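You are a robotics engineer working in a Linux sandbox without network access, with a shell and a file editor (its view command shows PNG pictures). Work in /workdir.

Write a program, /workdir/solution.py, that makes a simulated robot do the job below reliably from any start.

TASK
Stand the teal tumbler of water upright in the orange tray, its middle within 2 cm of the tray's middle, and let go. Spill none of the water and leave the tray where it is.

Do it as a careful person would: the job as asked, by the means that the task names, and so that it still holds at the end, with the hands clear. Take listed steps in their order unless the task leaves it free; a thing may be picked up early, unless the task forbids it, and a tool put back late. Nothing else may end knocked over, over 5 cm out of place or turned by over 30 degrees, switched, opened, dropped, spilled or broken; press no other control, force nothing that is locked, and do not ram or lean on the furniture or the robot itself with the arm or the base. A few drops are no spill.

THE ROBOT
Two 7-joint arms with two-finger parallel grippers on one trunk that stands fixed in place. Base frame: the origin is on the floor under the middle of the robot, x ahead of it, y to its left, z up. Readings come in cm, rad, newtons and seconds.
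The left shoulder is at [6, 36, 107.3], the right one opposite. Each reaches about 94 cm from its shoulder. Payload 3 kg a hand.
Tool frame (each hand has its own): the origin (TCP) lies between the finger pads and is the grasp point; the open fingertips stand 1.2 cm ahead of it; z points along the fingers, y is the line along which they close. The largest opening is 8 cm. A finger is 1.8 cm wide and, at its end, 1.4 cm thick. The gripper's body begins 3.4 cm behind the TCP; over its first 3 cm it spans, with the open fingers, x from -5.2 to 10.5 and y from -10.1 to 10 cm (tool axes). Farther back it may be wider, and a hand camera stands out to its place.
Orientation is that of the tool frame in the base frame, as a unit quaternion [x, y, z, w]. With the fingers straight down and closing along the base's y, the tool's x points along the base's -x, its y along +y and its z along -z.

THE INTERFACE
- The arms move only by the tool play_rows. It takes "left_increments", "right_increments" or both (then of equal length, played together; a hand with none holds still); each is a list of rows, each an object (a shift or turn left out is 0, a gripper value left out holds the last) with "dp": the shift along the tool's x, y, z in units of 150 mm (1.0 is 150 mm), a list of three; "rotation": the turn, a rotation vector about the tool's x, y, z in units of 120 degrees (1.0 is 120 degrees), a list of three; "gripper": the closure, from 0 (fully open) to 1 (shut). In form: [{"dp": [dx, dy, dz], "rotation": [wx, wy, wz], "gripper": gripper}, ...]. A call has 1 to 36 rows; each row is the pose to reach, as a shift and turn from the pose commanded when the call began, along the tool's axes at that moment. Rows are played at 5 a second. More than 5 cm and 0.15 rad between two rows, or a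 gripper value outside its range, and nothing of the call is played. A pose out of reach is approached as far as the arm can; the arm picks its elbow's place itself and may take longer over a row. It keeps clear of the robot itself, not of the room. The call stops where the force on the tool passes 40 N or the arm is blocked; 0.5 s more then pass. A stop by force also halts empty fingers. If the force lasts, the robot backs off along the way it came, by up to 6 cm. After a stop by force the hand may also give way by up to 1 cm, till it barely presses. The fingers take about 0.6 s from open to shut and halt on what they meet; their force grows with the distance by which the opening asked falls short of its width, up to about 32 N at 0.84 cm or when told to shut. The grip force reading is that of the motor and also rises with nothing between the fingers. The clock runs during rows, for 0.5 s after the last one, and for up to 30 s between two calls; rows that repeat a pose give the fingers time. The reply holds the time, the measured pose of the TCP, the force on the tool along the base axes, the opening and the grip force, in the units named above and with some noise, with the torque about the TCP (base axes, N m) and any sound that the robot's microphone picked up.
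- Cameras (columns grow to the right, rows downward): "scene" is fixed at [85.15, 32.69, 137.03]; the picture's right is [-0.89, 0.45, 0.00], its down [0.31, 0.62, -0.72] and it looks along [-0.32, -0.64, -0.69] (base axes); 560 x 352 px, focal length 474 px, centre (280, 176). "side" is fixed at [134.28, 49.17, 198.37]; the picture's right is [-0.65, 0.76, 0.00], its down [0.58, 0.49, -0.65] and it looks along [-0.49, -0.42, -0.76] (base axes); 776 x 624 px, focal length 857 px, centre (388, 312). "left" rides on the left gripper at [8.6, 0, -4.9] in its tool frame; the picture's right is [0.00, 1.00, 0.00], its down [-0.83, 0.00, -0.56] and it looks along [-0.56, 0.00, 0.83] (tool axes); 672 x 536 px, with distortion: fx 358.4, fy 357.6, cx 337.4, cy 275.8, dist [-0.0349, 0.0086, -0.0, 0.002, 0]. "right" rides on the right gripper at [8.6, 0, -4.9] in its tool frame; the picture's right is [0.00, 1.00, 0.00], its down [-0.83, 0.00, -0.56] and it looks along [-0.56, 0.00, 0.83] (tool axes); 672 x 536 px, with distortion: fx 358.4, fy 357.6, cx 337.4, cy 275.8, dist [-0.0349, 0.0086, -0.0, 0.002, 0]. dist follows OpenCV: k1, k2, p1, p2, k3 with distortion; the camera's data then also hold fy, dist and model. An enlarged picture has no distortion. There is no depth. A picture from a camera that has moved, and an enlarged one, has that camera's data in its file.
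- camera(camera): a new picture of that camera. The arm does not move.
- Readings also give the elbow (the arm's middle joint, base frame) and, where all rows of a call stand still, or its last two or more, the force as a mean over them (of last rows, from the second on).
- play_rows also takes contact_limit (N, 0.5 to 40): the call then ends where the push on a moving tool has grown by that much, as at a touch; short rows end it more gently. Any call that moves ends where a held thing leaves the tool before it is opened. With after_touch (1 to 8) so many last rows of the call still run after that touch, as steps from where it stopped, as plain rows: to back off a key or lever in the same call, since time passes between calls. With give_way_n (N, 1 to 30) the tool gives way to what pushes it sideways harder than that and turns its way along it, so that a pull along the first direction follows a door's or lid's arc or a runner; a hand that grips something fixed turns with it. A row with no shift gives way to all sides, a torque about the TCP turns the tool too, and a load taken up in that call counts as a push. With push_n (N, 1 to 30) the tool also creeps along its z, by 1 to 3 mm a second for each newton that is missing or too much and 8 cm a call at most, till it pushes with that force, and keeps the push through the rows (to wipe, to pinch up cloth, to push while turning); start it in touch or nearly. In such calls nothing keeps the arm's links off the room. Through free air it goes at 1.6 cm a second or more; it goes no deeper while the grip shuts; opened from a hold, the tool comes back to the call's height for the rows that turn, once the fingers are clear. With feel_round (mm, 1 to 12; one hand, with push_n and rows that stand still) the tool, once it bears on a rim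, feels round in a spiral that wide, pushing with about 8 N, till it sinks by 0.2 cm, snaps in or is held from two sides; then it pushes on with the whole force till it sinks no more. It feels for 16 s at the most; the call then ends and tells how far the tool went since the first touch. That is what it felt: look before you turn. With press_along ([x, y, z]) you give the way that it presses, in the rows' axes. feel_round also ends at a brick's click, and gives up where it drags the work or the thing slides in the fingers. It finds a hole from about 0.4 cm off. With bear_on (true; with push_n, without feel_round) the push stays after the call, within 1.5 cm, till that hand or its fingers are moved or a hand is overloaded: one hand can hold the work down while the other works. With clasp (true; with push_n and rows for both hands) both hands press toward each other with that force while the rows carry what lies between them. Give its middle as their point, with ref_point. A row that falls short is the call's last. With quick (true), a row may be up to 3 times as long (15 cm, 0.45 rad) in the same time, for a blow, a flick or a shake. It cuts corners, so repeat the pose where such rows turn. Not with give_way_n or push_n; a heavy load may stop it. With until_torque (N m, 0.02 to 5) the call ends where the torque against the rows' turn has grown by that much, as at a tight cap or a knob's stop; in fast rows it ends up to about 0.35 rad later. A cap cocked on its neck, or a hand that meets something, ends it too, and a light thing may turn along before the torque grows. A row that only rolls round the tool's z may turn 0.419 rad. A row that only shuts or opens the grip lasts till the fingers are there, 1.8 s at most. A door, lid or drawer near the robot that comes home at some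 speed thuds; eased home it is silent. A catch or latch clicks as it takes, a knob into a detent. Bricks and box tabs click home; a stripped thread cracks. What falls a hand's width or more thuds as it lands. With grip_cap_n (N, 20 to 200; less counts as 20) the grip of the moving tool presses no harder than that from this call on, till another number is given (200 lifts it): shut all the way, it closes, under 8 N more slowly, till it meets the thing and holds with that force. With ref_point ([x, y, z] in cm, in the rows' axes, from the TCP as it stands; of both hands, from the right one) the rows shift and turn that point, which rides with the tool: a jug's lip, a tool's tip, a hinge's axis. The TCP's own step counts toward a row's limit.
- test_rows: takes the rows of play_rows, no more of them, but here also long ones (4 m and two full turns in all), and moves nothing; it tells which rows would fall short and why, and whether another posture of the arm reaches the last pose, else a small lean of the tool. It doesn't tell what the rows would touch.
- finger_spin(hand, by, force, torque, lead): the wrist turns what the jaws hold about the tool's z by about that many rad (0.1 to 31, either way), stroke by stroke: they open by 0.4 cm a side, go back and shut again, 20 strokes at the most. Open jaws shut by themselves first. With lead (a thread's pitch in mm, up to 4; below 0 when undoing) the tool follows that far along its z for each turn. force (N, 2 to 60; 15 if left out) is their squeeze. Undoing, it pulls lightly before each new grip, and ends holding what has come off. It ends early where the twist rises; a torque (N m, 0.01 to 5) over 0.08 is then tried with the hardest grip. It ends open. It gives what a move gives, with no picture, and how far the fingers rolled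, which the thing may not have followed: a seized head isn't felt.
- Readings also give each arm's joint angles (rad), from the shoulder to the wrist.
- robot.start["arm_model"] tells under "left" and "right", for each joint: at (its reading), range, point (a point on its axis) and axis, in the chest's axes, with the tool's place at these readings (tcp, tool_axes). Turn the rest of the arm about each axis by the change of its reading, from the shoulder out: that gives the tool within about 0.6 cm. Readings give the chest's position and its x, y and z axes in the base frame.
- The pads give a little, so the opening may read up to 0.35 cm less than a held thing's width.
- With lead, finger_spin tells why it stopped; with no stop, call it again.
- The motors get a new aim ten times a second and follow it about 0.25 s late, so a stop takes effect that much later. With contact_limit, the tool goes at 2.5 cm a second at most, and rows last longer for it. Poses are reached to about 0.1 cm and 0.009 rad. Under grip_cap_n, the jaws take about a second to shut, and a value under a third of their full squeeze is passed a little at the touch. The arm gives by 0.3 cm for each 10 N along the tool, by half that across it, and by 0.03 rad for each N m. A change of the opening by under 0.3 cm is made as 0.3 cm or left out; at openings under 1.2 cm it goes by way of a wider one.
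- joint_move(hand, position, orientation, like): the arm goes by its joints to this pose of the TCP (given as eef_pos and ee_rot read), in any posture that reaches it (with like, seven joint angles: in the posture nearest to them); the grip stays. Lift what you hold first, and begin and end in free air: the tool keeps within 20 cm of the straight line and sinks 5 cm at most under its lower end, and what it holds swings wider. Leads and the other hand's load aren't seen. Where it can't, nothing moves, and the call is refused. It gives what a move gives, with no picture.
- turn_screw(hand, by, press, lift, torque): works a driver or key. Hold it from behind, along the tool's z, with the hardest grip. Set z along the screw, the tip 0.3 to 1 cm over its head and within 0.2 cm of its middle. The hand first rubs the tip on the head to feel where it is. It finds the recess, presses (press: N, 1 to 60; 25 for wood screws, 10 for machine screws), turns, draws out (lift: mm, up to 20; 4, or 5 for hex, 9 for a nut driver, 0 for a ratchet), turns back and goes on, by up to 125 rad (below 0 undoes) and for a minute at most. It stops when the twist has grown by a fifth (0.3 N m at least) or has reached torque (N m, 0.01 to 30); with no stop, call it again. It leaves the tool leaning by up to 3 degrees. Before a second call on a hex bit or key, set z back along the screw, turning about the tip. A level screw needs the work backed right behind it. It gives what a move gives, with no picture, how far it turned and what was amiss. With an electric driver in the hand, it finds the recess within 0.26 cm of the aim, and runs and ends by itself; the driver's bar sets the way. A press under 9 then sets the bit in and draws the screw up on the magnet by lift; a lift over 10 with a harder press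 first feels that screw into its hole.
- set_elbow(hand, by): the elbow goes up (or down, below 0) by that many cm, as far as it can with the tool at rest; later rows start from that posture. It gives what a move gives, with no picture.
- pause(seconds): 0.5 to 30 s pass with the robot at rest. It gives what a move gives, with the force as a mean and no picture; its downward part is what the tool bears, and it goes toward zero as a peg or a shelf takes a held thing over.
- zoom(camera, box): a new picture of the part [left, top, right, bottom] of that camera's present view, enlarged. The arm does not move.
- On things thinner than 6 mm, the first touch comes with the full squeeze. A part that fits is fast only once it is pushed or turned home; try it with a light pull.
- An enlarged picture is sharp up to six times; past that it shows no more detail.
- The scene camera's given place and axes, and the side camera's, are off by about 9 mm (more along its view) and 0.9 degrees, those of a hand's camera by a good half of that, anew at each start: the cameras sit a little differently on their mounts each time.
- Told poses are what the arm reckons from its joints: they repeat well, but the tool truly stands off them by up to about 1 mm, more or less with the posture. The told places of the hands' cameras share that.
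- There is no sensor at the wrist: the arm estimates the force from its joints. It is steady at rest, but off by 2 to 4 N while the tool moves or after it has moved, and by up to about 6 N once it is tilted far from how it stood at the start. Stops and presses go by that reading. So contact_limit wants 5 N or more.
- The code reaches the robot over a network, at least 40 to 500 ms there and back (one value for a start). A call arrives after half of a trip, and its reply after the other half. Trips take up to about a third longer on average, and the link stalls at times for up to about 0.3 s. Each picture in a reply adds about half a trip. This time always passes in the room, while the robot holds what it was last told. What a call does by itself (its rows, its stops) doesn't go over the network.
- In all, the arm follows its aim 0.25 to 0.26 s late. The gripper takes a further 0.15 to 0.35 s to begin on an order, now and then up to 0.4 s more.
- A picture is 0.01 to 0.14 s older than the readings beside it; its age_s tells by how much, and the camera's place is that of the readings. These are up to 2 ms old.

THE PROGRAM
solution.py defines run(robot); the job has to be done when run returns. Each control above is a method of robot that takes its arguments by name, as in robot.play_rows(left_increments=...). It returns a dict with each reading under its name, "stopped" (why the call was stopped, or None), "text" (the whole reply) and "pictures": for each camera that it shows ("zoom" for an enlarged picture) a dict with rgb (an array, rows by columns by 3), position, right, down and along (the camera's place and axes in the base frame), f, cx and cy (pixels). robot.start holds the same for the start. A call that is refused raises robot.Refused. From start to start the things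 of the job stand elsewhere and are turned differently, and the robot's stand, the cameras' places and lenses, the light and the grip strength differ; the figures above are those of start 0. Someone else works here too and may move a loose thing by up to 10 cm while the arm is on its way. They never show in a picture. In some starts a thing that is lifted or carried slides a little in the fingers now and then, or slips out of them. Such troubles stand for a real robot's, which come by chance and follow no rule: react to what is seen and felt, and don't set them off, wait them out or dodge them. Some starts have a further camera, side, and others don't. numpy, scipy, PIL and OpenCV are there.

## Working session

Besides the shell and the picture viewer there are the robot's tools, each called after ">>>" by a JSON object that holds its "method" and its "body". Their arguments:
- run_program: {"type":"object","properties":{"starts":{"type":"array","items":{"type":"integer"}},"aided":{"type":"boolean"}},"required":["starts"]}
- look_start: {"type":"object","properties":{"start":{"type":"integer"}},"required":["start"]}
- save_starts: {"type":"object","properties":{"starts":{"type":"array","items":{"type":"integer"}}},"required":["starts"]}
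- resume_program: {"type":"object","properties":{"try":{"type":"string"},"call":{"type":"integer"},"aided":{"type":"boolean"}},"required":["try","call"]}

Start 0 reads:
clock: 0.0
left_eef_pos: [55.49, 6.11, 96.8]
left_ee_rot: [0.0, 1.0, 0.0, 0.0]
left_wrist_force: [0.0, 0.0, 0.0]
left_wrist_torque: [0.0, 0.0, 0.0]
left_gripper_width: 8.0
left_finger_force: 0.1
left_joint angles: [0.443, 0.209, 0.103, 2.077, -0.028, 0.855, 0.562]
left_elbow: [18.8, 28.99, 136.51]
right_eef_pos: [49.56, -41.38, 94.91]
right_ee_rot: [0.0, 1.0, 0.0, 0.0]
right_wrist_force: [0.0, 0.0, 0.0]
right_wrist_torque: [0.0, 0.0, 0.0]
right_gripper_width: 8.0
right_finger_force: 0.1
right_joint angles: [-0.129, -0.129, 0.005, 2.573, 0.0, 0.7, -0.124]
right_elbow: [10.1, -36.5, 139.71]
chest position: [-0.02, -0.0, 107.3]
chest axes: [[1.0, 0.0002, 0.0], [-0.0002, 1.0, 0.0], [0.0, 0.0, 1.0]]
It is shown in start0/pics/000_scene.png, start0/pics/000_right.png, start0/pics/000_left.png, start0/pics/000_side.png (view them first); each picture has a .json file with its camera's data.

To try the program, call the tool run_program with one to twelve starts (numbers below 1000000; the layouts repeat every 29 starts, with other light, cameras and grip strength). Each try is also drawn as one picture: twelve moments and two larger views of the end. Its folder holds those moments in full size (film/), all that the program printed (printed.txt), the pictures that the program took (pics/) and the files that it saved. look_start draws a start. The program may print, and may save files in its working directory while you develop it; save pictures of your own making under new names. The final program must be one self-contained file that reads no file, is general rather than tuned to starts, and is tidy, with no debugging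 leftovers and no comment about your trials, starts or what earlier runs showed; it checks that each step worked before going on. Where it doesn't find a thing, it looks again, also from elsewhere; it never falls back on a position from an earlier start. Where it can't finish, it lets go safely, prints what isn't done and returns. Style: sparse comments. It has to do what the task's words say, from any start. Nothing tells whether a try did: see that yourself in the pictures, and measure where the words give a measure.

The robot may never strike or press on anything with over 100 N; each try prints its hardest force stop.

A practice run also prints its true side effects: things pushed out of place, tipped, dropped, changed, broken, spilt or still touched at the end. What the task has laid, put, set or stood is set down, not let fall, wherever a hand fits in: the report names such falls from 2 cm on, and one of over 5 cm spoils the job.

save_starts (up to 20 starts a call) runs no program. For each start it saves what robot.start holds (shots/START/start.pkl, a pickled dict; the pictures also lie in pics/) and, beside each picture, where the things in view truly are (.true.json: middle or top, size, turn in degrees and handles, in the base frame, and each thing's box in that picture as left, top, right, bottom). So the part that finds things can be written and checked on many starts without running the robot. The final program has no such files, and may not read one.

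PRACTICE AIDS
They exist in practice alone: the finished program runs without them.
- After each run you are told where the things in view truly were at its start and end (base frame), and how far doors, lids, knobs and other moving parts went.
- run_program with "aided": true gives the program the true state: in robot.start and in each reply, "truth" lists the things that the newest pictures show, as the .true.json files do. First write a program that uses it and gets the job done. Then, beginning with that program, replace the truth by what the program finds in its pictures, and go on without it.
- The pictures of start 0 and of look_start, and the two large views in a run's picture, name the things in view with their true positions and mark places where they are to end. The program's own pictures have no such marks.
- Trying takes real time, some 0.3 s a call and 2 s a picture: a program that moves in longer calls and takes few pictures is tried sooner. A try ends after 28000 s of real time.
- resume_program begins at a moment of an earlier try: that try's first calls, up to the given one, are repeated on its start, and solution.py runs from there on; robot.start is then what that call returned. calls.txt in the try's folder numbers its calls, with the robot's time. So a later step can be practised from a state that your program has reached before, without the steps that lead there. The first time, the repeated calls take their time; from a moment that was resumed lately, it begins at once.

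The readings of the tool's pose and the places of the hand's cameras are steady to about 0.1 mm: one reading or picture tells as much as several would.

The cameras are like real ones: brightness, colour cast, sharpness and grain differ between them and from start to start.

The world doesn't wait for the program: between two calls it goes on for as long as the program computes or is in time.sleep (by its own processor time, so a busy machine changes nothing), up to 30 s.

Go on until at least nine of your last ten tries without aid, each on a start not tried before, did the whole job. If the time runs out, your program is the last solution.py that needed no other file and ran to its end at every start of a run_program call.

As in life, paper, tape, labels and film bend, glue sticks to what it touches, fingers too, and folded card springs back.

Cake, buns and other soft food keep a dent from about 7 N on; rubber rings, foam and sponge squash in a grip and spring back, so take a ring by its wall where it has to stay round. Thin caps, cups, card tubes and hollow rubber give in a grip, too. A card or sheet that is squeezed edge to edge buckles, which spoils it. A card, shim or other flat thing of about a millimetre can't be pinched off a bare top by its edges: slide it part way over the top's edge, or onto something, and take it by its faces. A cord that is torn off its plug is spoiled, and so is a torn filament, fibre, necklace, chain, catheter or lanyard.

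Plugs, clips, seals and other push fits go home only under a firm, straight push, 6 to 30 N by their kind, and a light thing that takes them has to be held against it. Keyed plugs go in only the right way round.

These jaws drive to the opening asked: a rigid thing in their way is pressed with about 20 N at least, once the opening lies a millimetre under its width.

```bash
cd /workdir; ls -laR . | head -50; for f in start0/pics/*.json; do echo $f; cat $f; echo; done; nproc; python3 -c "import cv2, scipy, numpy, sys; print(cv2.__version__, scipy.__version__, numpy.__version__, sys.version)"
```

```text
.:
total 16
drwxr-xr-x  4 agent agent 4096 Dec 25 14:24 .
drwxr-xr-x 22 root  root  4096 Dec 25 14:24 ..
drwxr-xr-x  2 agent agent 4096 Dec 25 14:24 pics
drwxr-xr-x  3 agent agent 4096 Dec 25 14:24 start0

./pics:
total 8
drwxr-xr-x 2 agent agent 4096 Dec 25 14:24 .
drwxr-xr-x 4 agent agent 4096 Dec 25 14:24 ..

./start0:
total 12
drwxr-xr-x 3 agent agent 4096 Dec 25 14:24 .
drwxr-xr-x 4 agent agent 4096 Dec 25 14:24 ..
drwxr-xr-x 2 agent agent 4096 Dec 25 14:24 pics

./start0/pics:
total 1752
drwxr-xr-x 2 agent agent   4096 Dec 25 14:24 .
drwxr-xr-x 3 agent agent   4096 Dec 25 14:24 ..
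-rw-r--r-- 1 agent agent    267 Jan  1  1970 000_left.json
-rw-r--r-- 1 agent agent 409058 Jan  1  1970 000_left.png
-rw-r--r-- 1 agent agent    269 Jan  1  1970 000_right.json
-rw-r--r-- 1 agent agent 425656 Jan  1  1970 000_right.png
-rw-r--r-- 1 agent agent    195 Jan  1  1970 000_scene.json
-rw-r--r-- 1 agent agent 271369 Jan  1  1970 000_scene.png
-rw-r--r-- 1 agent agent    197 Jan  1  1970 000_side.json
-rw-r--r-- 1 agent agent 657893 Jan  1  1970 000_side.png
start0/pics/000_left.json
{"position": [46.94, 6.22, 101.68], "right": [0.0008, 1.0, -0.0019], "down": [0.8271, 0.0004, 0.5621], "along": [0.5621, -0.002, -0.8271], "f": 358.4, "cx": 337.4, "cy": 275.8, "fy": 357.6, "dist": [-0.0349, 0.0086, -0.0, 0.002, 0], "model": "radial", "age_s": 0.021}
start0/pics/000_right.json
{"position": [40.86, -41.42, 99.74], "right": [0.0004, 1.0, -0.0027], "down": [0.8271, 0.0012, 0.5621], "along": [0.5621, -0.0024, -0.8271], "f": 358.4, "cx": 337.4, "cy": 275.8, "fy": 357.6, "dist": [-0.0349, 0.0086, -0.0, 0.002, 0], "model": "radial", "age_s": 0.019}
start0/pics/000_scene.json
{"position": [85.15, 32.69, 137.03], "right": [-0.8945, 0.447, 0.0], "down": [0.3099, 0.6203, -0.7206], "along": [-0.3221, -0.6446, -0.6934], "f": 474.1, "cx": 280.0, "cy": 176.0, "age_s": 0.032}
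start0/pics/000_side.json
{"position": [134.28, 49.17, 198.37], "right": [-0.6462, 0.7632, 0.0], "down": [0.5814, 0.4922, -0.6479], "along": [-0.4945, -0.4186, -0.7617], "f": 857.2, "cx": 388.0, "cy": 312.0, "age_s": 0.053}
2
4.12.0 1.16.1 2.3.5 3.13.15 (main, Aug  5 2026, 12:25:43) [GCC 15.3.0]
```

View /workdir/start0/pics/000_scene.png

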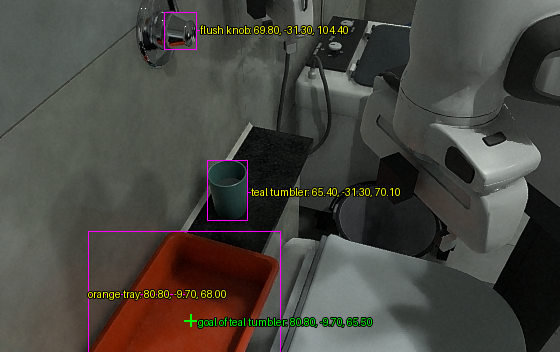

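View /workdir/start0/pics/000_right.png

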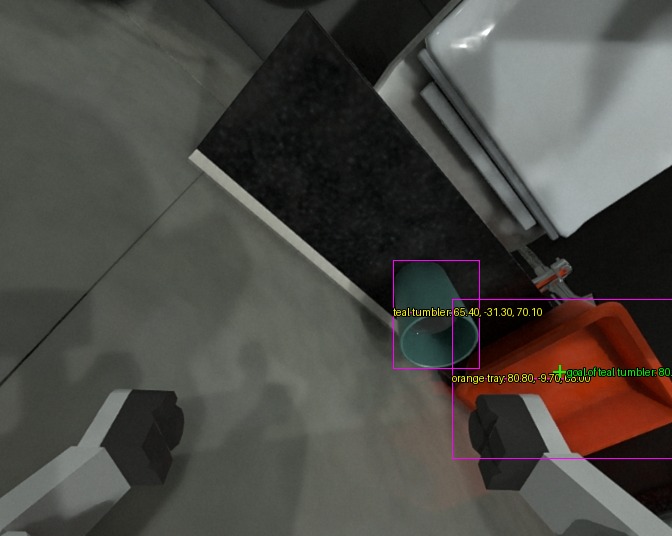

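View /workdir/start0/pics/000_left.png

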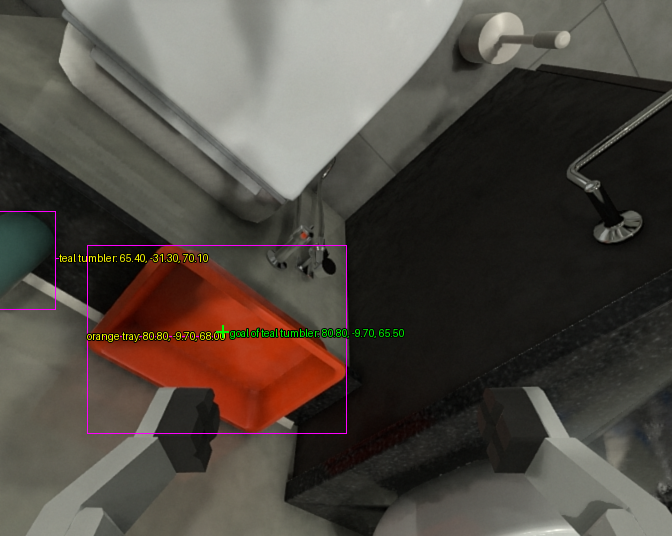

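View /workdir/start0/pics/000_side.png

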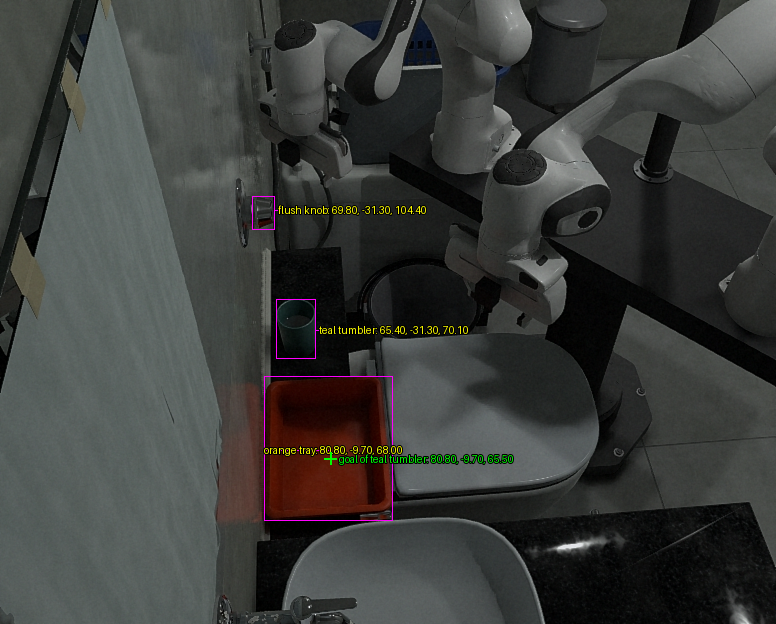

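>>> {"method": "save_starts", "body": {"starts": [0,1,2,3,4,5,6,7,8,9,10,11,12,13,14,15,16,17,18,19]}}

```text
shots/0: start.pkl, pics/000_scene.true.json, pics/000_right.true.json, pics/000_left.true.json, pics/000_side.true.json
shots/1: start.pkl, pics/000_scene.true.json, pics/000_right.true.json, pics/000_left.true.json, pics/000_side.true.json
shots/2: start.pkl, pics/000_scene.true.json, pics/000_right.true.json, pics/000_left.true.json, pics/000_side.true.json
shots/3: start.pkl, pics/000_scene.true.json, pics/000_right.true.json, pics/000_left.true.json, pics/000_side.true.json
shots/4: start.pkl, pics/000_scene.true.json, pics/000_right.true.json, pics/000_left.true.json, pics/000_side.true.json
shots/5: start.pkl, pics/000_scene.true.json, pics/000_right.true.json, pics/000_left.true.json, pics/000_side.true.json
shots/6: start.pkl, pics/000_scene.true.json, pics/000_right.true.json, pics/000_left.true.json, pics/000_side.true.json
shots/7: start.pkl, pics/000_scene.true.json, pics/000_right.true.json, pics/000_left.true.json, pics/000_side.true.json
shots/8: start.pkl, pics/000_scene.true.json, pics/000_right.true.json, pics/000_left.true.json, pics/000_side.true.json
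shots/9: start.pkl, pics/000_scene.true.json, pics/000_right.true.json, pics/000_left.true.json, pics/000_side.true.json
shots/10: start.pkl, pics/000_scene.true.json, pics/000_right.true.json, pics/000_left.true.json, pics/000_side.true.json
shots/11: start.pkl, pics/000_scene.true.json, pics/000_right.true.json, pics/000_left.true.json, pics/000_side.true.json
shots/12: start.pkl, pics/000_scene.true.json, pics/000_right.true.json, pics/000_left.true.json, pics/000_side.true.json
shots/13: start.pkl, pics/000_scene.true.json, pics/000_right.true.json, pics/000_left.true.json, pics/000_side.true.json
shots/14: start.pkl, pics/000_scene.true.json, pics/000_right.true.json, pics/000_left.true.json, pics/000_side.true.json
shots/15: start.pkl, pics/000_scene.true.json, pics/000_right.true.json, pics/000_left.true.json, pics/000_side.true.json
shots/16: start.pkl, pics/000_scene.true.json, pics/000_right.true.json, pics/000_left.true.json, pics/000_side.true.json
shots/17: start.pkl, pics/000_scene.true.json, pics/000_right.true.json, pics/000_left.true.json, pics/000_side.true.json
shots/18: start.pkl, pics/000_scene.true.json, pics/000_right.true.json, pics/000_left.true.json, pics/000_side.true.json
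shots/19: start.pkl, pics/000_scene.true.json, pics/000_right.true.json, pics/000_left.true.json, pics/000_side.true.json
```

```bash
cd /workdir; ls -R shots/0; cat shots/0/pics/*.true.json; python3 -c "
import pickle
s=pickle.load(open('shots/0/start.pkl','rb'))
for k,v in s.items():
    if k=='pictures':
        for c,p in v.items(): print(c,{a:(b.shape if a=='rgb' else b) for a,b in p.items()})
    else: print(k,':',v)
"
```

```text
shots/0:
pics
start.pkl

shots/0/pics:
000_left.json
000_left.png
000_left.true.json
000_right.json
000_right.png
000_right.true.json
000_scene.json
000_scene.png
000_scene.true.json
000_side.json
000_side.png
000_side.true.json
{"time_s": 0.0, "things": [{"name": "teal tumbler", "centre": [65.4, -31.3, 70.1], "size": [7.4, 7.2, 10.0], "yaw": -23.0, "tilt": 0, "foot_top_z": [65.1, 75.1], "box": [-12, 211, 55, 309]}, {"name": "tray", "top": [80.8, -9.7, 65.5], "size": [22.4, 16.1], "yaw": -136.0}, {"name": "flush knob", "centre": [69.8, -31.3, 104.4], "handles": [[68.6, -30.1, 104.4]], "moves": "slides", "axis": [0.71, -0.71, 0.0], "now": -0.0, "shut_open": [0.0, 0.8]}, {"name": "orange tray", "centre": [80.8, -9.7, 68.0], "size": [27.6, 21.3, 5.8], "yaw": -136.0, "tilt": 0, "foot_top_z": [65.1, 70.9], "box": [87, 245, 346, 433]}]}{"time_s": 0.0, "things": [{"name": "teal tumbler", "centre": [65.4, -31.3, 70.1], "size": [7.4, 7.2, 10.0], "yaw": -23.0, "tilt": 0, "foot_top_z": [65.1, 75.1], "box": [393, 260, 479, 368]}, {"name": "tray", "top": [80.8, -9.7, 65.5], "size": [22.4, 16.1], "yaw": -136.0}, {"name": "flush knob", "centre": [69.8, -31.3, 104.4], "handles": [[68.6, -30.1, 104.4]], "moves": "slides", "axis": [0.71, -0.71, 0.0], "now": -0.0, "shut_open": [0.0, 0.8]}, {"name": "orange tray", "centre": [80.8, -9.7, 68.0], "size": [27.6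, 21.3, 5.8], "yaw": -136.0, "tilt": 0, "foot_top_z": [65.1, 70.9], "box": [452, 299, 688, 458]}]}{"time_s": 0.0, "things": [{"name": "teal tumbler", "centre": [65.4, -31.3, 70.1], "size": [7.4, 7.2, 10.0], "yaw": -23.0, "tilt": 0, "foot_top_z": [65.1, 75.1], "box": [207, 160, 247, 220]}, {"name": "tray", "top": [80.8, -9.7, 65.5], "size": [22.4, 16.1], "yaw": -136.0}, {"name": "flush knob", "centre": [69.8, -31.3, 104.4], "handles": [[68.6, -30.1, 104.4]], "moves": "slides", "axis": [0.71, -0.71, 0.0], "now": -0.0, "shut_open": [0.0, 0.8], "box": [164, 12, 196, 49]}, {"name": "orange tray", "centre": [80.8, -9.7, 68.0], "size": [27.6, 21.3, 5.8], "yaw": -136.0, "tilt": 0, "foot_top_z": [65.1, 70.9], "box": [88, 231, 280, 352]}]}{"time_s": 0.0, "things": [{"name": "teal tumbler", "centre": [65.4, -31.3, 70.1], "size": [7.4, 7.2, 10.0], "yaw": -23.0, "tilt": 0, "foot_top_z": [65.1, 75.1], "box": [276, 299, 315, 358]}, {"name": "tray", "top": [80.8, -9.7, 65.5], "size": [22.4, 16.1], "yaw": -136.0}, {"name": "flush knob", "centre": [69.8, -31.3, 104.4], "handles": [[68.6, -30.1, 104.4]], "moves": "slides", "axis": [0.71, -0.71, 0.0], "now": -0.0, "shut_open": [0.0, 0.8], "box": [252, 196, 274, 229]}, {"name": "orange tray", "centre": [80.8, -9.7, 68.0], "size": [27.6, 21.3, 5.8], "yaw": -136.0, "tilt": 0, "foot_top_z": [65.1, 70.9], "box": [264, 376, 392, 520]}]}stopped : None
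text : clock: 0.0
left_eef_pos: [55.49, 6.11, 96.8]
left_ee_rot: [0.0, 1.0, 0.0, 0.0]
left_wrist_force: [0.0, 0.0, 0.0]
left_wrist_torque: [0.0, 0.0, 0.0]
left_gripper_width: 8.0
left_finger_force: 0.1
left_joint angles: [0.443, 0.209, 0.103, 2.077, -0.028, 0.855, 0.562]
left_elbow: [18.8, 28.99, 136.51]
right_eef_pos: [49.56, -41.38, 94.91]
right_ee_rot: [0.0, 1.0, 0.0, 0.0]
right_wrist_force: [0.0, 0.0, 0.0]
right_wrist_torque: [0.0, 0.0, 0.0]
right_gripper_width: 8.0
right_finger_force: 0.1
right_joint angles: [-0.129, -0.129, 0.005, 2.573, 0.0, 0.7, -0.124]
right_elbow: [10.1, -36.5, 139.71]
chest position: [-0.02, -0.0, 107.3]
chest axes: [[1.0, 0.0002, 0.0], [-0.0002, 1.0, 0.0], [0.0, 0.0, 1.0]]
clock : 0.0
left_eef_pos : [55.49, 6.11, 96.8]
left_ee_rot : [0.0, 1.0, 0.0, 0.0]
left_wrist_force : [0.0, 0.0, 0.0]
left_wrist_torque : [0.0, 0.0, 0.0]
left_gripper_width : 8.0
left_finger_force : 0.1
left_joint angles : [0.443, 0.209, 0.103, 2.077, -0.028, 0.855, 0.562]
left_elbow : [18.8, 28.99, 136.51]
right_eef_pos : [49.56, -41.38, 94.91]
right_ee_rot : [0.0, 1.0, 0.0, 0.0]
right_wrist_force : [0.0, 0.0, 0.0]
right_wrist_torque : [0.0, 0.0, 0.0]
right_gripper_width : 8.0
right_finger_force : 0.1
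right_joint angles : [-0.129, -0.129, 0.005, 2.573, 0.0, 0.7, -0.124]
right_elbow : [10.1, -36.5, 139.71]
chest position : [-0.02, -0.0, 107.3]
chest axes : [[1.0, 0.0002, 0.0], [-0.0002, 1.0, 0.0], [0.0, 0.0, 1.0]]
scene {'position': array([ 85.15,  32.69, 137.03]), 'right': array([-0.8945,  0.447 ,  0.    ]), 'down': array([ 0.3099,  0.6203, -0.7206]), 'along': array([-0.3221, -0.6446, -0.6934]), 'f': 474.1, 'cx': 280.0, 'cy': 176.0, 'age_s': 0.032, 'rgb': (352, 560, 3)}
right {'position': array([ 40.86, -41.42,  99.74]), 'right': array([ 4.0e-04,  1.0e+00, -2.7e-03]), 'down': array([0.8271, 0.0012, 0.5621]), 'along': array([ 0.5621, -0.0024, -0.8271]), 'f': 358.4, 'cx': 337.4, 'cy': 275.8, 'fy': 357.6, 'dist': array([-0.0349,  0.0086, -0.    ,  0.002 ,  0.    ]), 'model': 'radial', 'age_s': 0.019, 'rgb': (536, 672, 3)}
left {'position': array([ 46.94,   6.22, 101.68]), 'right': array([ 8.0e-04,  1.0e+00, -1.9e-03]), 'down': array([8.271e-01, 4.000e-04, 5.621e-01]), 'along': array([ 0.5621, -0.002 , -0.8271]), 'f': 358.4, 'cx': 337.4, 'cy': 275.8, 'fy': 357.6, 'dist': array([-0.0349,  0.0086, -0.    ,  0.002 ,  0.    ]), 'model': 'radial', 'age_s': 0.021, 'rgb': (536, 672, 3)}
side {'position': array([134.28,  49.17, 198.37]), 'right': array([-0.6462,  0.7632,  0.    ]), 'down': array([ 0.5814,  0.4922, -0.6479]), 'along': array([-0.4945, -0.4186, -0.7617]), 'f': 857.2, 'cx': 388.0, 'cy': 312.0, 'age_s': 0.053, 'rgb': (624, 776, 3)}
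arm_model : {'left': {'at': [0.44279, 0.21014, 0.10367, 2.07729, -0.02845, 0.85573, 0.56252], 'range': [[-2.86234, 2.86234], [-1.72788, 1.72788], [-2.86234, 2.86234], [0.10472, 3.03687], [-2.86234, 2.86234], [-0.57596, 3.12414], [-3.64774, 2.07694]], 'point': [[6.0, 36.0, 0.0], [6.0, 36.0, 0.0], [11.96, 33.18, 30.9], [18.84, 28.97, 29.19], [48.05, 10.8, 10.23], [48.05, 10.8, 10.23], [55.49, 6.11, -0.47]], 'axis': [[0.0, 0.0, -1.0], [0.4285, 0.9035, 0.0], [-0.1885, 0.0894, -0.978], [0.5177, 0.8553, -0.0216], [-0.6383, 0.4029, 0.6559], [0.5337, 0.8457, -0.0001], [0.0003, -0.0001, 1.0]], 'slides': [False, False, False, False, False, False, False], 'tcp': [55.49, 6.11, -10.47], 'tool_axes': [[-1.0, 0.0005, 0.0003], [0.0005, 1.0, 0.0001], [-0.0003, 0.0001, -1.0]]}, 'right': {'at': [-0.12898, -0.12985, 0.00576, 2.57296, 0.00017, 0.69935, -0.12322], 'range': [[-2.86234, 2.86234], [-1.72788, 1.72788], [-2.86234, 2.86234], [0.10472, 3.03687], [-2.86234, 2.86234], [-0.57596, 3.12414], [-3.64774, 2.07694]], 'point': [[6.0, -36.0, 0.0], [6.0, -36.0, 0.0], [1.94, -35.47, 31.33], [10.06, -36.48, 32.4], [40.84, -40.31, 8.3], [40.84, -40.31, 8.3], [49.56, -41.4, -2.4]], 'axis': [[0.0, 0.0, 1.0], [0.1286, 0.9917, 0.0], [-0.1285, 0.0167, 0.9916], [0.1229, 0.9924, -0.0007], [0.6382, -0.0796, -0.7657], [0.1231, 0.9924, -0.0007], [-0.0008, -0.0006, -1.0]], 'slides': [False, False, False, False, False, False, False], 'tcp': [49.55, -41.4, -12.4], 'tool_axes': [[-1.0, 0.0001, 0.0008], [0.0001, 1.0, -0.0006], [-0.0008, -0.0006, -1.0]]}}
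```

>>> {"method": "save_starts", "body": {"starts": [20,21,22,23,24,25,26,27,28,29,30,31,32,33,34,35,36,37,38,39]}}

```text
shots/20: start.pkl, pics/000_scene.true.json, pics/000_right.true.json, pics/000_left.true.json, pics/000_side.true.json
shots/21: start.pkl, pics/000_scene.true.json, pics/000_right.true.json, pics/000_left.true.json, pics/000_side.true.json
shots/22: start.pkl, pics/000_scene.true.json, pics/000_right.true.json, pics/000_left.true.json, pics/000_side.true.json
shots/23: start.pkl, pics/000_scene.true.json, pics/000_right.true.json, pics/000_left.true.json, pics/000_side.true.json
shots/24: start.pkl, pics/000_scene.true.json, pics/000_right.true.json, pics/000_left.true.json, pics/000_side.true.json
shots/25: start.pkl, pics/000_scene.true.json, pics/000_right.true.json, pics/000_left.true.json, pics/000_side.true.json
shots/26: start.pkl, pics/000_scene.true.json, pics/000_right.true.json, pics/000_left.true.json, pics/000_side.true.json
shots/27: start.pkl, pics/000_scene.true.json, pics/000_right.true.json, pics/000_left.true.json, pics/000_side.true.json
shots/28: start.pkl, pics/000_scene.true.json, pics/000_right.true.json, pics/000_left.true.json, pics/000_side.true.json
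shots/29: start.pkl, pics/000_scene.true.json, pics/000_right.true.json, pics/000_left.true.json, pics/000_side.true.json
shots/30: start.pkl, pics/000_scene.true.json, pics/000_right.true.json, pics/000_left.true.json, pics/000_side.true.json
shots/31: start.pkl, pics/000_scene.true.json, pics/000_right.true.json, pics/000_left.true.json, pics/000_side.true.json
shots/32: start.pkl, pics/000_scene.true.json, pics/000_right.true.json, pics/000_left.true.json, pics/000_side.true.json
shots/33: start.pkl, pics/000_scene.true.json, pics/000_right.true.json, pics/000_left.true.json, pics/000_side.true.json
shots/34: start.pkl, pics/000_scene.true.json, pics/000_right.true.json, pics/000_left.true.json, pics/000_side.true.json
shots/35: start.pkl, pics/000_scene.true.json, pics/000_right.true.json, pics/000_left.true.json, pics/000_side.true.json
shots/36: start.pkl, pics/000_scene.true.json, pics/000_right.true.json, pics/000_left.true.json, pics/000_side.true.json
shots/37: start.pkl, pics/000_scene.true.json, pics/000_right.true.json, pics/000_left.true.json, pics/000_side.true.json
shots/38: start.pkl, pics/000_scene.true.json, pics/000_right.true.json, pics/000_left.true.json, pics/000_side.true.json
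shots/39: start.pkl, pics/000_scene.true.json, pics/000_right.true.json, pics/000_left.true.json, pics/000_side.true.json
```

```bash
cd /workdir; cat > tab.py <<'E'
import pickle,json,glob,os,sys
import numpy as np
for i in sorted(int(d) for d in os.listdir('shots')):
    s=pickle.load(open(f'shots/{i}/start.pkl','rb'))
    th={}
    vis={}
    for c in s['pictures']:
        for t in json.load(open(f'shots/{i}/pics/000_{c}.true.json'))['things']:
            th[t['name']]=t
            if 'box' in t: vis.setdefault(t['name'],[]).append(c[:2])
    t=th['teal tumbler'];o=th['orange tray'];k=th.get('flush knob',{})
    print(i,'T',t['centre'],t['size'],'| O',o['centre'],o['size'],o['yaw'],th['tray']['top'][2],'| K',k.get('centre'),k.get('axis'),'| L',s['left_eef_pos'],'R',s['right_eef_pos'],vis.get('teal tumbler'),vis.get('orange tray'),[n for n in th if n not in('teal tumbler','orange tray','tray','flush knob')], s['chest position'], s['left_ee_rot'], s['right_ee_rot'])
E
python3 tab.py
```

```text
0 T [65.4, -31.3, 70.1] [7.4, 7.2, 10.0] | O [80.8, -9.7, 68.0] [27.6, 21.3, 5.8] -136.0 65.5 | K [69.8, -31.3, 104.4] [0.71, -0.71, 0.0] | L [55.49, 6.11, 96.8] R [49.56, -41.38, 94.91] ['sc', 'ri', 'le', 'si'] ['sc', 'ri', 'le', 'si'] [] [-0.02, -0.0, 107.3] [0.0, 1.0, 0.0, 0.0] [0.0, 1.0, 0.0, 0.0]
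1 T [64.1, -28.9, 70.1] [7.4, 7.2, 10.0] | O [80.8, -9.7, 68.0] [27.6, 21.3, 5.8] -136.0 65.5 | K [69.8, -31.3, 104.4] [0.71, -0.71, 0.0] | L [63.13, 4.49, 94.16] R [48.34, -34.84, 89.92] ['sc', 'ri', 'le', 'si'] ['sc', 'ri', 'le', 'si'] [] [-0.02, -0.0, 107.3] [-0.001, 1.0, 0.0, 0.0] [0.0, 1.0, 0.0, 0.0]
2 T [75.5, 13.4, 70.1] [7.4, 7.2, 10.0] | O [68.9, 35.3, 68.0] [27.6, 21.3, 5.8] -91.0 65.5 | K [76.5, 12.2, 104.4] [1.0, 0.0, 0.0] | L [47.39, 47.62, 89.84] R [55.13, -1.64, 95.24] ['sc', 'ri', 'le', 'si'] ['sc', 'ri', 'le', 'si'] ['tap lever'] [0.0, 0.01, 107.3] [0.0, 1.0, 0.0, 0.0] [0.0, 1.0, 0.0, 0.0]
3 T [77.8, -7.4, 70.1] [7.4, 7.2, 10.0] | O [73.9, 30.3, 68.0] [27.6, 21.3, 5.8] -91.0 65.5 | K [81.5, 7.2, 104.4] [1.0, 0.0, 0.0] | L [46.44, 26.25, 90.89] R [60.51, -15.63, 92.55] ['sc', 'ri', 'le', 'si'] ['sc', 'ri', 'le', 'si'] [] [0.0, 0.01, 107.32] [0.001, 1.0, 0.0, 0.0] [0.002, 1.0, 0.0, -0.001]
4 T [75.7, -13.4, 70.1] [7.4, 7.2, 10.0] | O [69.0, 30.2, 68.0] [27.6, 21.3, 5.8] -91.0 65.5 | K [76.5, 7.2, 104.4] [1.0, 0.0, 0.0] | L [48.13, 26.96, 93.56] R [49.56, -68.1, 90.58] ['sc', 'le', 'si'] ['sc', 'le', 'si'] ['washer lid', 'washer inlet knob', 'wash timer', 'drain dial', 'inlet hose'] [-0.01, 0.0, 107.28] [0.0, 1.0, 0.0, 0.0] [0.0, 1.0, 0.0, 0.0]
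5 T [67.4, -14.5, 70.1] [7.4, 7.2, 10.0] | O [69.0, 30.2, 68.0] [27.6, 21.3, 5.8] -91.0 65.5 | K [76.5, 7.2, 104.4] [1.0, 0.0, 0.0] | L [55.24, 38.21, 87.71] R [52.69, -17.06, 94.23] ['sc', 'ri', 'si'] ['sc', 'ri', 'le', 'si'] ['hand spray lever', 'chrome hand spray', 'angle valve knob'] [-0.0, -0.01, 107.31] [0.0, 1.0, 0.0, 0.0] [0.0, 1.0, 0.0, 0.0]
6 T [64.6, 2.5, 70.1] [7.4, 7.2, 10.0] | O [63.9, 40.3, 68.0] [27.6, 21.3, 5.8] -91.0 65.5 | K [71.5, 17.2, 104.4] [1.0, 0.0, 0.0] | L [44.41, 42.2, 91.96] R [60.03, -8.69, 90.4] ['sc', 'ri', 'le', 'si'] ['sc', 'le', 'si'] ['washer inlet knob', 'inlet hose'] [-0.0, 0.0, 107.29] [0.0, 1.0, 0.0, 0.0] [0.001, 1.0, 0.0, 0.0]
7 T [58.1, -32.4, 70.1] [7.4, 7.2, 10.0] | O [83.1, -5.9, 68.0] [27.6, 21.3, 5.8] 52.0 65.5 | K [69.8, -31.3, 104.4] [0.71, -0.71, 0.0] | L [62.76, 10.33, 94.12] R [41.36, -37.75, 96.46] ['sc', 'ri', 'si'] ['sc', 'ri', 'le', 'si'] [] [-0.01, 0.01, 107.29] [0.0, 1.0, 0.0, 0.0] [0.0, 1.0, 0.0, 0.0]
8 T [77.0, -2.0, 70.1] [7.4, 7.2, 10.0] | O [74.0, 30.2, 68.0] [27.6, 21.3, 5.8] -91.0 65.5 | K [81.5, 7.2, 104.4] [1.0, 0.0, 0.0] | L [50.43, 31.3, 90.42] R [68.47, -9.15, 87.92] ['sc', 'ri', 'le', 'si'] ['sc', 'ri', 'le', 'si'] [] [-0.01, 0.0, 107.31] [0.0, 1.0, 0.0, 0.0] [0.0, 1.0, 0.0, 0.0]
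9 T [74.9, -11.9, 70.1] [7.4, 7.2, 10.0] | O [73.9, 35.3, 68.0] [27.6, 21.3, 5.8] -91.0 65.5 | K [81.5, 12.2, 104.4] [1.0, 0.0, 0.0] | L [46.07, 31.88, 96.54] R [60.3, -11.12, 95.71] ['sc', 'ri', 'le', 'si'] ['sc', 'ri', 'le', 'si'] [] [0.01, 0.01, 107.31] [0.0, 1.0, 0.0, 0.0] [-0.001, 1.0, 0.0, 0.0]
10 T [81.0, 5.3, 70.1] [7.4, 7.2, 10.0] | O [73.9, 30.3, 68.0] [27.6, 21.3, 5.8] -91.0 65.5 | K [81.5, 7.2, 104.4] [1.0, 0.0, 0.0] | L [53.81, 40.22, 86.08] R [55.83, -7.94, 94.8] ['sc', 'ri', 'le', 'si'] ['sc', 'ri', 'le', 'si'] ['hand spray lever', 'chrome hand spray', 'angle valve knob'] [-0.01, 0.0, 107.3] [0.0, 1.0, 0.0, 0.0] [-0.001, 1.0, 0.002, 0.001]
11 T [70.6, -12.6, 70.1] [7.4, 7.2, 10.0] | O [66.7, 33.2, 68.0] [27.6, 21.3, 5.8] 91.0 65.5 | K [76.5, 12.2, 104.4] [1.0, 0.0, 0.0] | L [57.4, 31.11, 94.34] R [50.64, -66.6, 87.46] ['sc', 'le', 'si'] ['sc', 'le', 'si'] ['washer lid', 'wash timer', 'drain dial', 'washer inlet knob', 'inlet hose'] [-0.0, 0.02, 107.31] [0.0, 1.0, 0.0, -0.001] [0.0, 1.0, 0.0, 0.0]
12 T [81.1, -14.7, 70.1] [7.4, 7.2, 10.0] | O [72.2, 12.0, 68.0] [27.6, 21.3, 5.8] 93.0 65.5 | K [81.5, 7.2, 104.4] [1.0, 0.0, 0.0] | L [52.97, 17.48, 92.16] R [55.53, -25.34, 93.69] ['sc', 'ri', 'le', 'si'] ['sc', 'ri', 'le', 'si'] [] [0.01, 0.0, 107.29] [0.0, 1.0, 0.0, -0.001] [0.0, 1.0, 0.0, -0.001]
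13 T [75.3, 4.9, 70.1] [7.4, 7.2, 10.0] | O [68.9, 35.3, 68.0] [27.6, 21.3, 5.8] -91.0 65.5 | K [76.5, 12.2, 104.4] [1.0, 0.0, 0.0] | L [48.16, 45.55, 93.45] R [55.86, -6.39, 93.62] ['sc', 'ri', 'le', 'si'] ['sc', 'ri', 'le', 'si'] [] [-0.02, -0.02, 107.31] [0.0, 1.0, 0.0, 0.0] [0.0, 1.0, 0.0, 0.0]
14 T [59.8, -28.2, 70.1] [7.4, 7.2, 10.0] | O [80.8, -9.7, 68.0] [27.6, 21.3, 5.8] -136.0 65.5 | K [69.8, -31.3, 104.4] [0.71, -0.71, 0.0] | L [51.24, 8.7, 88.1] R [46.0, -36.4, 87.33] ['sc', 'ri', 'si'] ['sc', 'ri', 'le', 'si'] ['washer inlet knob', 'inlet hose'] [-0.0, -0.01, 107.32] [0.0, 1.0, -0.001, 0.001] [0.001, 1.0, 0.0, 0.0]
15 T [76.2, 12.4, 70.1] [7.4, 7.2, 10.0] | O [69.0, 35.2, 68.0] [27.6, 21.3, 5.8] -91.0 65.5 | K [76.5, 12.2, 104.4] [1.0, 0.0, 0.0] | L [54.54, 39.2, 86.65] R [64.32, -6.01, 86.14] ['sc', 'ri', 'le', 'si'] ['sc', 'ri', 'le', 'si'] ['hand spray lever', 'chrome hand spray', 'angle valve knob', 'inlet hose'] [0.02, -0.02, 107.3] [0.0, 1.0, 0.0, 0.0] [0.0, 1.0, 0.0, 0.0]
16 T [71.3, -4.5, 70.1] [7.4, 7.2, 10.0] | O [67.0, 33.9, 68.0] [27.6, 21.3, 5.8] -84.0 65.5 | K [76.5, 12.2, 104.4] [1.0, 0.0, 0.0] | L [46.5, 37.38, 95.35] R [54.53, -13.33, 89.95] ['sc', 'ri', 'le', 'si'] ['sc', 'ri', 'le', 'si'] ['washer inlet knob', 'inlet hose'] [-0.0, 0.01, 107.3] [0.0, 1.0, -0.001, -0.001] [0.0, 1.0, 0.0, 0.0]
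17 T [57.6, -32.5, 70.1] [7.4, 7.2, 10.0] | O [80.8, -9.7, 68.0] [27.6, 21.3, 5.8] -136.0 65.5 | K [69.8, -31.3, 104.4] [0.71, -0.71, 0.0] | L [59.64, 1.91, 86.98] R [42.61, -34.35, 87.04] ['sc', 'ri', 'si'] ['sc', 'ri', 'le', 'si'] ['washer inlet knob', 'inlet hose', 'angle valve knob'] [-0.02, 0.0, 107.3] [-0.001, 1.0, 0.0, 0.0] [-0.002, 1.0, -0.001, 0.0]
18 T [72.8, 3.7, 70.1] [7.4, 7.2, 10.0] | O [69.0, 30.2, 68.0] [27.6, 21.3, 5.8] -91.0 65.5 | K None None | L [50.78, 43.45, 91.1] R [53.08, -62.66, 86.05] ['sc', 'le', 'si'] ['sc', 'le', 'si'] ['washer lid', 'wash timer', 'drain dial', 'inlet hose'] [-0.01, 0.02, 107.31] [0.0, 1.0, 0.0, 0.0] [0.0, 1.0, 0.0, 0.0]
19 T [54.2, -36.8, 70.1] [7.4, 7.2, 10.0] | O [80.8, -9.7, 68.0] [27.6, 21.3, 5.8] -136.0 65.5 | K [69.8, -31.3, 104.4] [0.71, -0.71, 0.0] | L [58.48, 3.11, 96.68] R [43.09, -33.75, 93.43] ['sc', 'ri', 'si'] ['sc', 'ri', 'le', 'si'] [] [0.02, 0.0, 107.3] [0.0, 1.0, -0.001, 0.0] [0.0, 1.0, 0.0, 0.0]
20 T [61.2, -29.6, 70.1] [7.4, 7.2, 10.0] | O [80.9, -7.6, 68.0] [27.6, 21.3, 5.8] 47.0 65.5 | K [69.8, -31.3, 104.4] [0.71, -0.71, 0.0] | L [67.33, 16.28, 89.11] R [45.38, -32.79, 95.29] ['sc', 'ri', 'si'] ['sc', 'ri', 'le', 'si'] [] [-0.02, -0.0, 107.32] [0.0, 1.0, 0.0, 0.0] [0.0, 1.0, 0.0, 0.0]
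21 T [77.2, -8.0, 70.1] [7.4, 7.2, 10.0] | O [73.8, 31.6, 68.0] [27.6, 21.3, 5.8] -91.0 65.5 | K [81.5, 7.2, 104.4] [1.0, 0.0, 0.0] | L [52.16, 38.79, 91.57] R [66.86, -20.38, 88.65] ['sc', 'ri', 'le', 'si'] ['sc', 'le', 'si'] ['washer inlet knob', 'inlet hose'] [-0.01, -0.0, 107.29] [0.0, 1.0, 0.0, 0.0] [0.0, 1.0, 0.0, -0.001]
22 T [73.9, 2.5, 70.1] [7.4, 7.2, 10.0] | O [68.9, 40.3, 68.0] [27.6, 21.3, 5.8] -91.0 65.5 | K [76.5, 17.2, 104.4] [1.0, 0.0, 0.0] | L [53.22, 40.9, 86.84] R [59.13, -8.93, 92.81] ['sc', 'ri', 'le', 'si'] ['sc', 'ri', 'le', 'si'] ['washer inlet knob', 'angle valve knob', 'hand spray lever', 'chrome hand spray', 'inlet hose'] [0.01, -0.0, 107.31] [0.0, 1.0, 0.0, 0.0] [0.0, 1.0, 0.0, 0.0]
23 T [66.0, -26.4, 70.1] [7.4, 7.2, 10.0] | O [80.8, -9.7, 68.0] [27.6, 21.3, 5.8] -136.0 65.5 | K [69.8, -31.3, 104.4] [0.71, -0.71, 0.0] | L [56.12, 11.71, 93.94] R [50.66, -33.79, 95.54] ['sc', 'ri', 'le', 'si'] ['sc', 'ri', 'le', 'si'] [] [0.01, -0.01, 107.3] [-0.001, 1.0, 0.0, 0.0] [0.0, 1.0, 0.0, 0.0]
24 T [78.0, 2.9, 70.1] [7.4, 7.2, 10.0] | O [74.0, 35.2, 68.0] [27.6, 21.3, 5.8] -91.0 65.5 | K [81.5, 12.2, 104.4] [1.0, 0.0, 0.0] | L [46.94, 30.55, 90.92] R [66.54, -8.46, 87.4] ['sc', 'ri', 'le', 'si'] ['sc', 'ri', 'le', 'si'] ['inlet hose'] [0.0, -0.01, 107.3] [0.001, 1.0, 0.0, 0.0] [0.0, 1.0, 0.0, 0.0]
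25 T [76.2, -1.9, 70.1] [7.4, 7.2, 10.0] | O [69.0, 35.2, 68.0] [27.6, 21.3, 5.8] -91.0 65.5 | K [76.5, 12.2, 104.4] [1.0, 0.0, 0.0] | L [52.62, 39.19, 96.06] R [53.02, -13.49, 90.68] ['sc', 'ri', 'le', 'si'] ['sc', 'ri', 'le', 'si'] [] [0.02, 0.0, 107.3] [0.0, 1.0, 0.0, 0.0] [0.001, 1.0, 0.0, 0.001]
26 T [56.5, -32.4, 70.1] [7.4, 7.2, 10.0] | O [80.8, -9.7, 68.0] [27.6, 21.3, 5.8] -136.0 65.5 | K [69.8, -31.3, 104.4] [0.71, -0.71, 0.0] | L [59.17, 5.43, 93.21] R [47.91, -44.73, 97.01] ['sc', 'ri', 'si'] ['sc', 'ri', 'le', 'si'] ['washer inlet knob'] [0.01, 0.0, 107.31] [0.0, 1.0, 0.0, 0.0] [0.0, 1.0, 0.0, 0.0]
27 T [73.7, -9.0, 70.1] [7.4, 7.2, 10.0] | O [68.9, 35.3, 68.0] [27.6, 21.3, 5.8] -91.0 65.5 | K [76.5, 12.2, 104.4] [1.0, 0.0, 0.0] | L [44.04, 28.68, 96.25] R [51.58, -65.18, 91.65] ['sc', 'le', 'si'] ['sc', 'le', 'si'] ['washer lid', 'washer inlet knob', 'wash timer', 'drain dial', 'inlet hose'] [-0.0, 0.0, 107.3] [0.001, 1.0, 0.0, 0.0] [0.001, 1.0, 0.0, 0.0]
28 T [70.0, -1.8, 70.1] [7.4, 7.2, 10.0] | O [63.9, 40.3, 68.0] [27.6, 21.3, 5.8] -91.0 65.5 | K [71.5, 17.2, 104.4] [1.0, 0.0, 0.0] | L [51.22, 43.42, 87.39] R [48.3, -4.89, 95.33] ['sc', 'ri', 'si'] ['sc', 'ri', 'le', 'si'] ['hand spray lever', 'chrome hand spray', 'angle valve knob'] [-0.01, 0.01, 107.31] [0.0, 1.0, 0.0, 0.0] [0.0, 1.0, 0.001, 0.0]
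29 T [65.4, -31.3, 70.1] [7.4, 7.2, 10.0] | O [80.8, -9.7, 68.0] [27.6, 21.3, 5.8] -136.0 65.5 | K [69.8, -31.3, 104.4] [0.71, -0.71, 0.0] | L [51.43, 6.46, 93.35] R [47.58, -35.51, 87.49] ['sc', 'ri', 'le', 'si'] ['sc', 'ri', 'le', 'si'] [] [0.01, 0.01, 107.3] [0.0, 1.0, 0.0, 0.0] [0.0, 1.0, 0.0, 0.0]
30 T [64.1, -28.9, 70.1] [7.4, 7.2, 10.0] | O [80.8, -9.7, 68.0] [27.6, 21.3, 5.8] -136.0 65.5 | K [69.8, -31.3, 104.4] [0.71, -0.71, 0.0] | L [56.69, 3.29, 92.05] R [46.17, -31.61, 90.18] ['sc', 'ri', 'le', 'si'] ['sc', 'ri', 'le', 'si'] ['washer inlet knob'] [-0.0, -0.0, 107.32] [-0.001, 1.0, 0.0, 0.001] [0.0, 1.0, 0.0, -0.001]
31 T [75.5, 13.4, 70.1] [7.4, 7.2, 10.0] | O [69.0, 35.2, 68.0] [27.6, 21.3, 5.8] -91.0 65.5 | K [76.5, 12.2, 104.4] [1.0, 0.0, 0.0] | L [51.01, 36.76, 90.43] R [59.33, -1.03, 94.26] ['sc', 'ri', 'le', 'si'] ['sc', 'ri', 'le', 'si'] [] [0.0, -0.0, 107.3] [0.0, 1.0, 0.0, 0.0] [0.001, 1.0, 0.0, -0.001]
32 T [77.8, -7.4, 70.1] [7.4, 7.2, 10.0] | O [74.0, 30.2, 68.0] [27.6, 21.3, 5.8] -91.0 65.5 | K [81.5, 7.2, 104.4] [1.0, 0.0, 0.0] | L [57.8, 33.14, 92.99] R [66.91, -16.71, 86.74] ['sc', 'ri', 'le', 'si'] ['sc', 'le', 'si'] ['inlet hose'] [0.0, -0.0, 107.29] [0.001, 1.0, 0.0, 0.0] [0.0, 1.0, 0.0, 0.0]
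33 T [75.7, -13.4, 70.1] [7.4, 7.2, 10.0] | O [68.9, 30.3, 68.0] [27.6, 21.3, 5.8] -91.0 65.5 | K [76.5, 7.2, 104.4] [1.0, 0.0, 0.0] | L [49.53, 28.14, 93.89] R [65.58, -21.56, 93.63] ['sc', 'ri', 'le', 'si'] ['sc', 'le', 'si'] ['inlet hose'] [0.01, -0.01, 107.3] [0.001, 1.0, 0.0, 0.001] [0.0, 1.0, 0.0, -0.001]
34 T [67.4, -14.5, 70.1] [7.4, 7.2, 10.0] | O [68.9, 30.3, 68.0] [27.6, 21.3, 5.8] -91.0 65.5 | K [76.5, 7.2, 104.4] [1.0, 0.0, 0.0] | L [52.28, 23.02, 90.86] R [55.33, -12.56, 91.1] ['sc', 'ri', 'le', 'si'] ['sc', 'ri', 'le', 'si'] [] [0.0, 0.01, 107.31] [0.0, 1.0, 0.0, 0.0] [-0.001, 1.0, 0.001, 0.003]
35 T [64.6, 2.5, 70.1] [7.4, 7.2, 10.0] | O [63.9, 40.3, 68.0] [27.6, 21.3, 5.8] -91.0 65.5 | K [71.5, 17.2, 104.4] [1.0, 0.0, 0.0] | L [53.65, 43.35, 86.76] R [64.09, -11.34, 89.18] ['sc', 'ri', 'si'] ['sc', 'le', 'si'] ['inlet hose', 'hand spray lever', 'chrome hand spray', 'angle valve knob'] [0.02, 0.0, 107.31] [0.0, 1.0, 0.0, 0.0] [-0.001, 1.0, 0.0, 0.0]
36 T [58.1, -32.4, 70.1] [7.4, 7.2, 10.0] | O [83.1, -5.9, 68.0] [27.6, 21.3, 5.8] 52.0 65.5 | K [69.8, -31.3, 104.4] [0.71, -0.71, 0.0] | L [58.44, 9.91, 89.8] R [52.5, -35.08, 89.65] ['sc', 'ri', 'si'] ['sc', 'ri', 'le', 'si'] [] [0.0, 0.0, 107.31] [0.0, 1.0, 0.0, 0.0] [0.0, 1.0, 0.0, 0.0]
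37 T [77.0, -2.0, 70.1] [7.4, 7.2, 10.0] | O [74.0, 30.2, 68.0] [27.6, 21.3, 5.8] -91.0 65.5 | K [81.5, 7.2, 104.4] [1.0, 0.0, 0.0] | L [52.65, 31.51, 92.57] R [65.36, -15.06, 86.02] ['sc', 'ri', 'le', 'si'] ['sc', 'ri', 'le', 'si'] ['washer inlet knob', 'inlet hose'] [-0.01, -0.0, 107.3] [0.001, 1.0, 0.0, 0.0] [0.0, 1.0, 0.0, 0.0]
38 T [74.9, -11.9, 70.1] [7.4, 7.2, 10.0] | O [73.9, 35.3, 68.0] [27.6, 21.3, 5.8] -91.0 65.5 | K [81.5, 12.2, 104.4] [1.0, 0.0, 0.0] | L [46.65, 28.57, 91.71] R [50.85, -66.36, 90.04] ['sc', 'le', 'si'] ['sc', 'le', 'si'] ['washer lid', 'wash timer', 'washer inlet knob', 'drain dial'] [-0.0, 0.0, 107.29] [0.001, 1.0, 0.0, -0.001] [0.0, 1.0, 0.0, 0.0]
39 T [81.0, 5.3, 70.1] [7.4, 7.2, 10.0] | O [73.9, 30.3, 68.0] [27.6, 21.3, 5.8] -91.0 65.5 | K [81.5, 7.2, 104.4] [1.0, 0.0, 0.0] | L [42.44, 36.49, 93.83] R [65.68, -13.14, 86.47] ['sc', 'ri', 'le', 'si'] ['sc', 'ri', 'le', 'si'] ['inlet hose'] [0.01, 0.02, 107.31] [0.0, 1.0, 0.0, 0.0] [0.0, 1.0, 0.0, 0.0]
```

```bash
cd /workdir; cat > mont.py <<'E'
import cv2,sys,numpy as np
def mont(files,cols,w,out,labels=None,gain=1.0):
    ims=[]
    for i,f in enumerate(files):
        im=cv2.imread(f) if isinstance(f,str) else f
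        if im is None: im=np.zeros((100,160,3),np.uint8)
        h=int(im.shape[0]*w/im.shape[1]); im=cv2.resize(im,(w,h),interpolation=cv2.INTER_AREA)
        if gain!=1: im=(255*(im/255.)**(1/gain)).astype(np.uint8)
        if labels: cv2.putText(im,str(labels[i]),(4,16),0,0.55,(0,255,255),2)
        ims.append(im)
    H=max(i.shape[0] for i in ims)
    ims=[np.vstack([i,np.zeros((H-i.shape[0],w,3),np.uint8)]) for i in ims]
    while len(ims)%cols: ims.append(np.zeros_like(ims[0]))
    cv2.imwrite(out,np.vstack([np.hstack(ims[r:r+cols]) for r in range(0,len(ims),cols)]))
if __name__=='__main__':
    cam=sys.argv[1]; ids=[int(x) for x in sys.argv[2:]]
    mont([f'shots/{i}/pics/000_{cam}.png' for i in ids],4,440,'/tmp/m_'+cam+'.png',ids)
E
python3 mont.py scene $(seq 0 19); python3 mont.py side $(seq 1 12)
```

```text
(no output)
```

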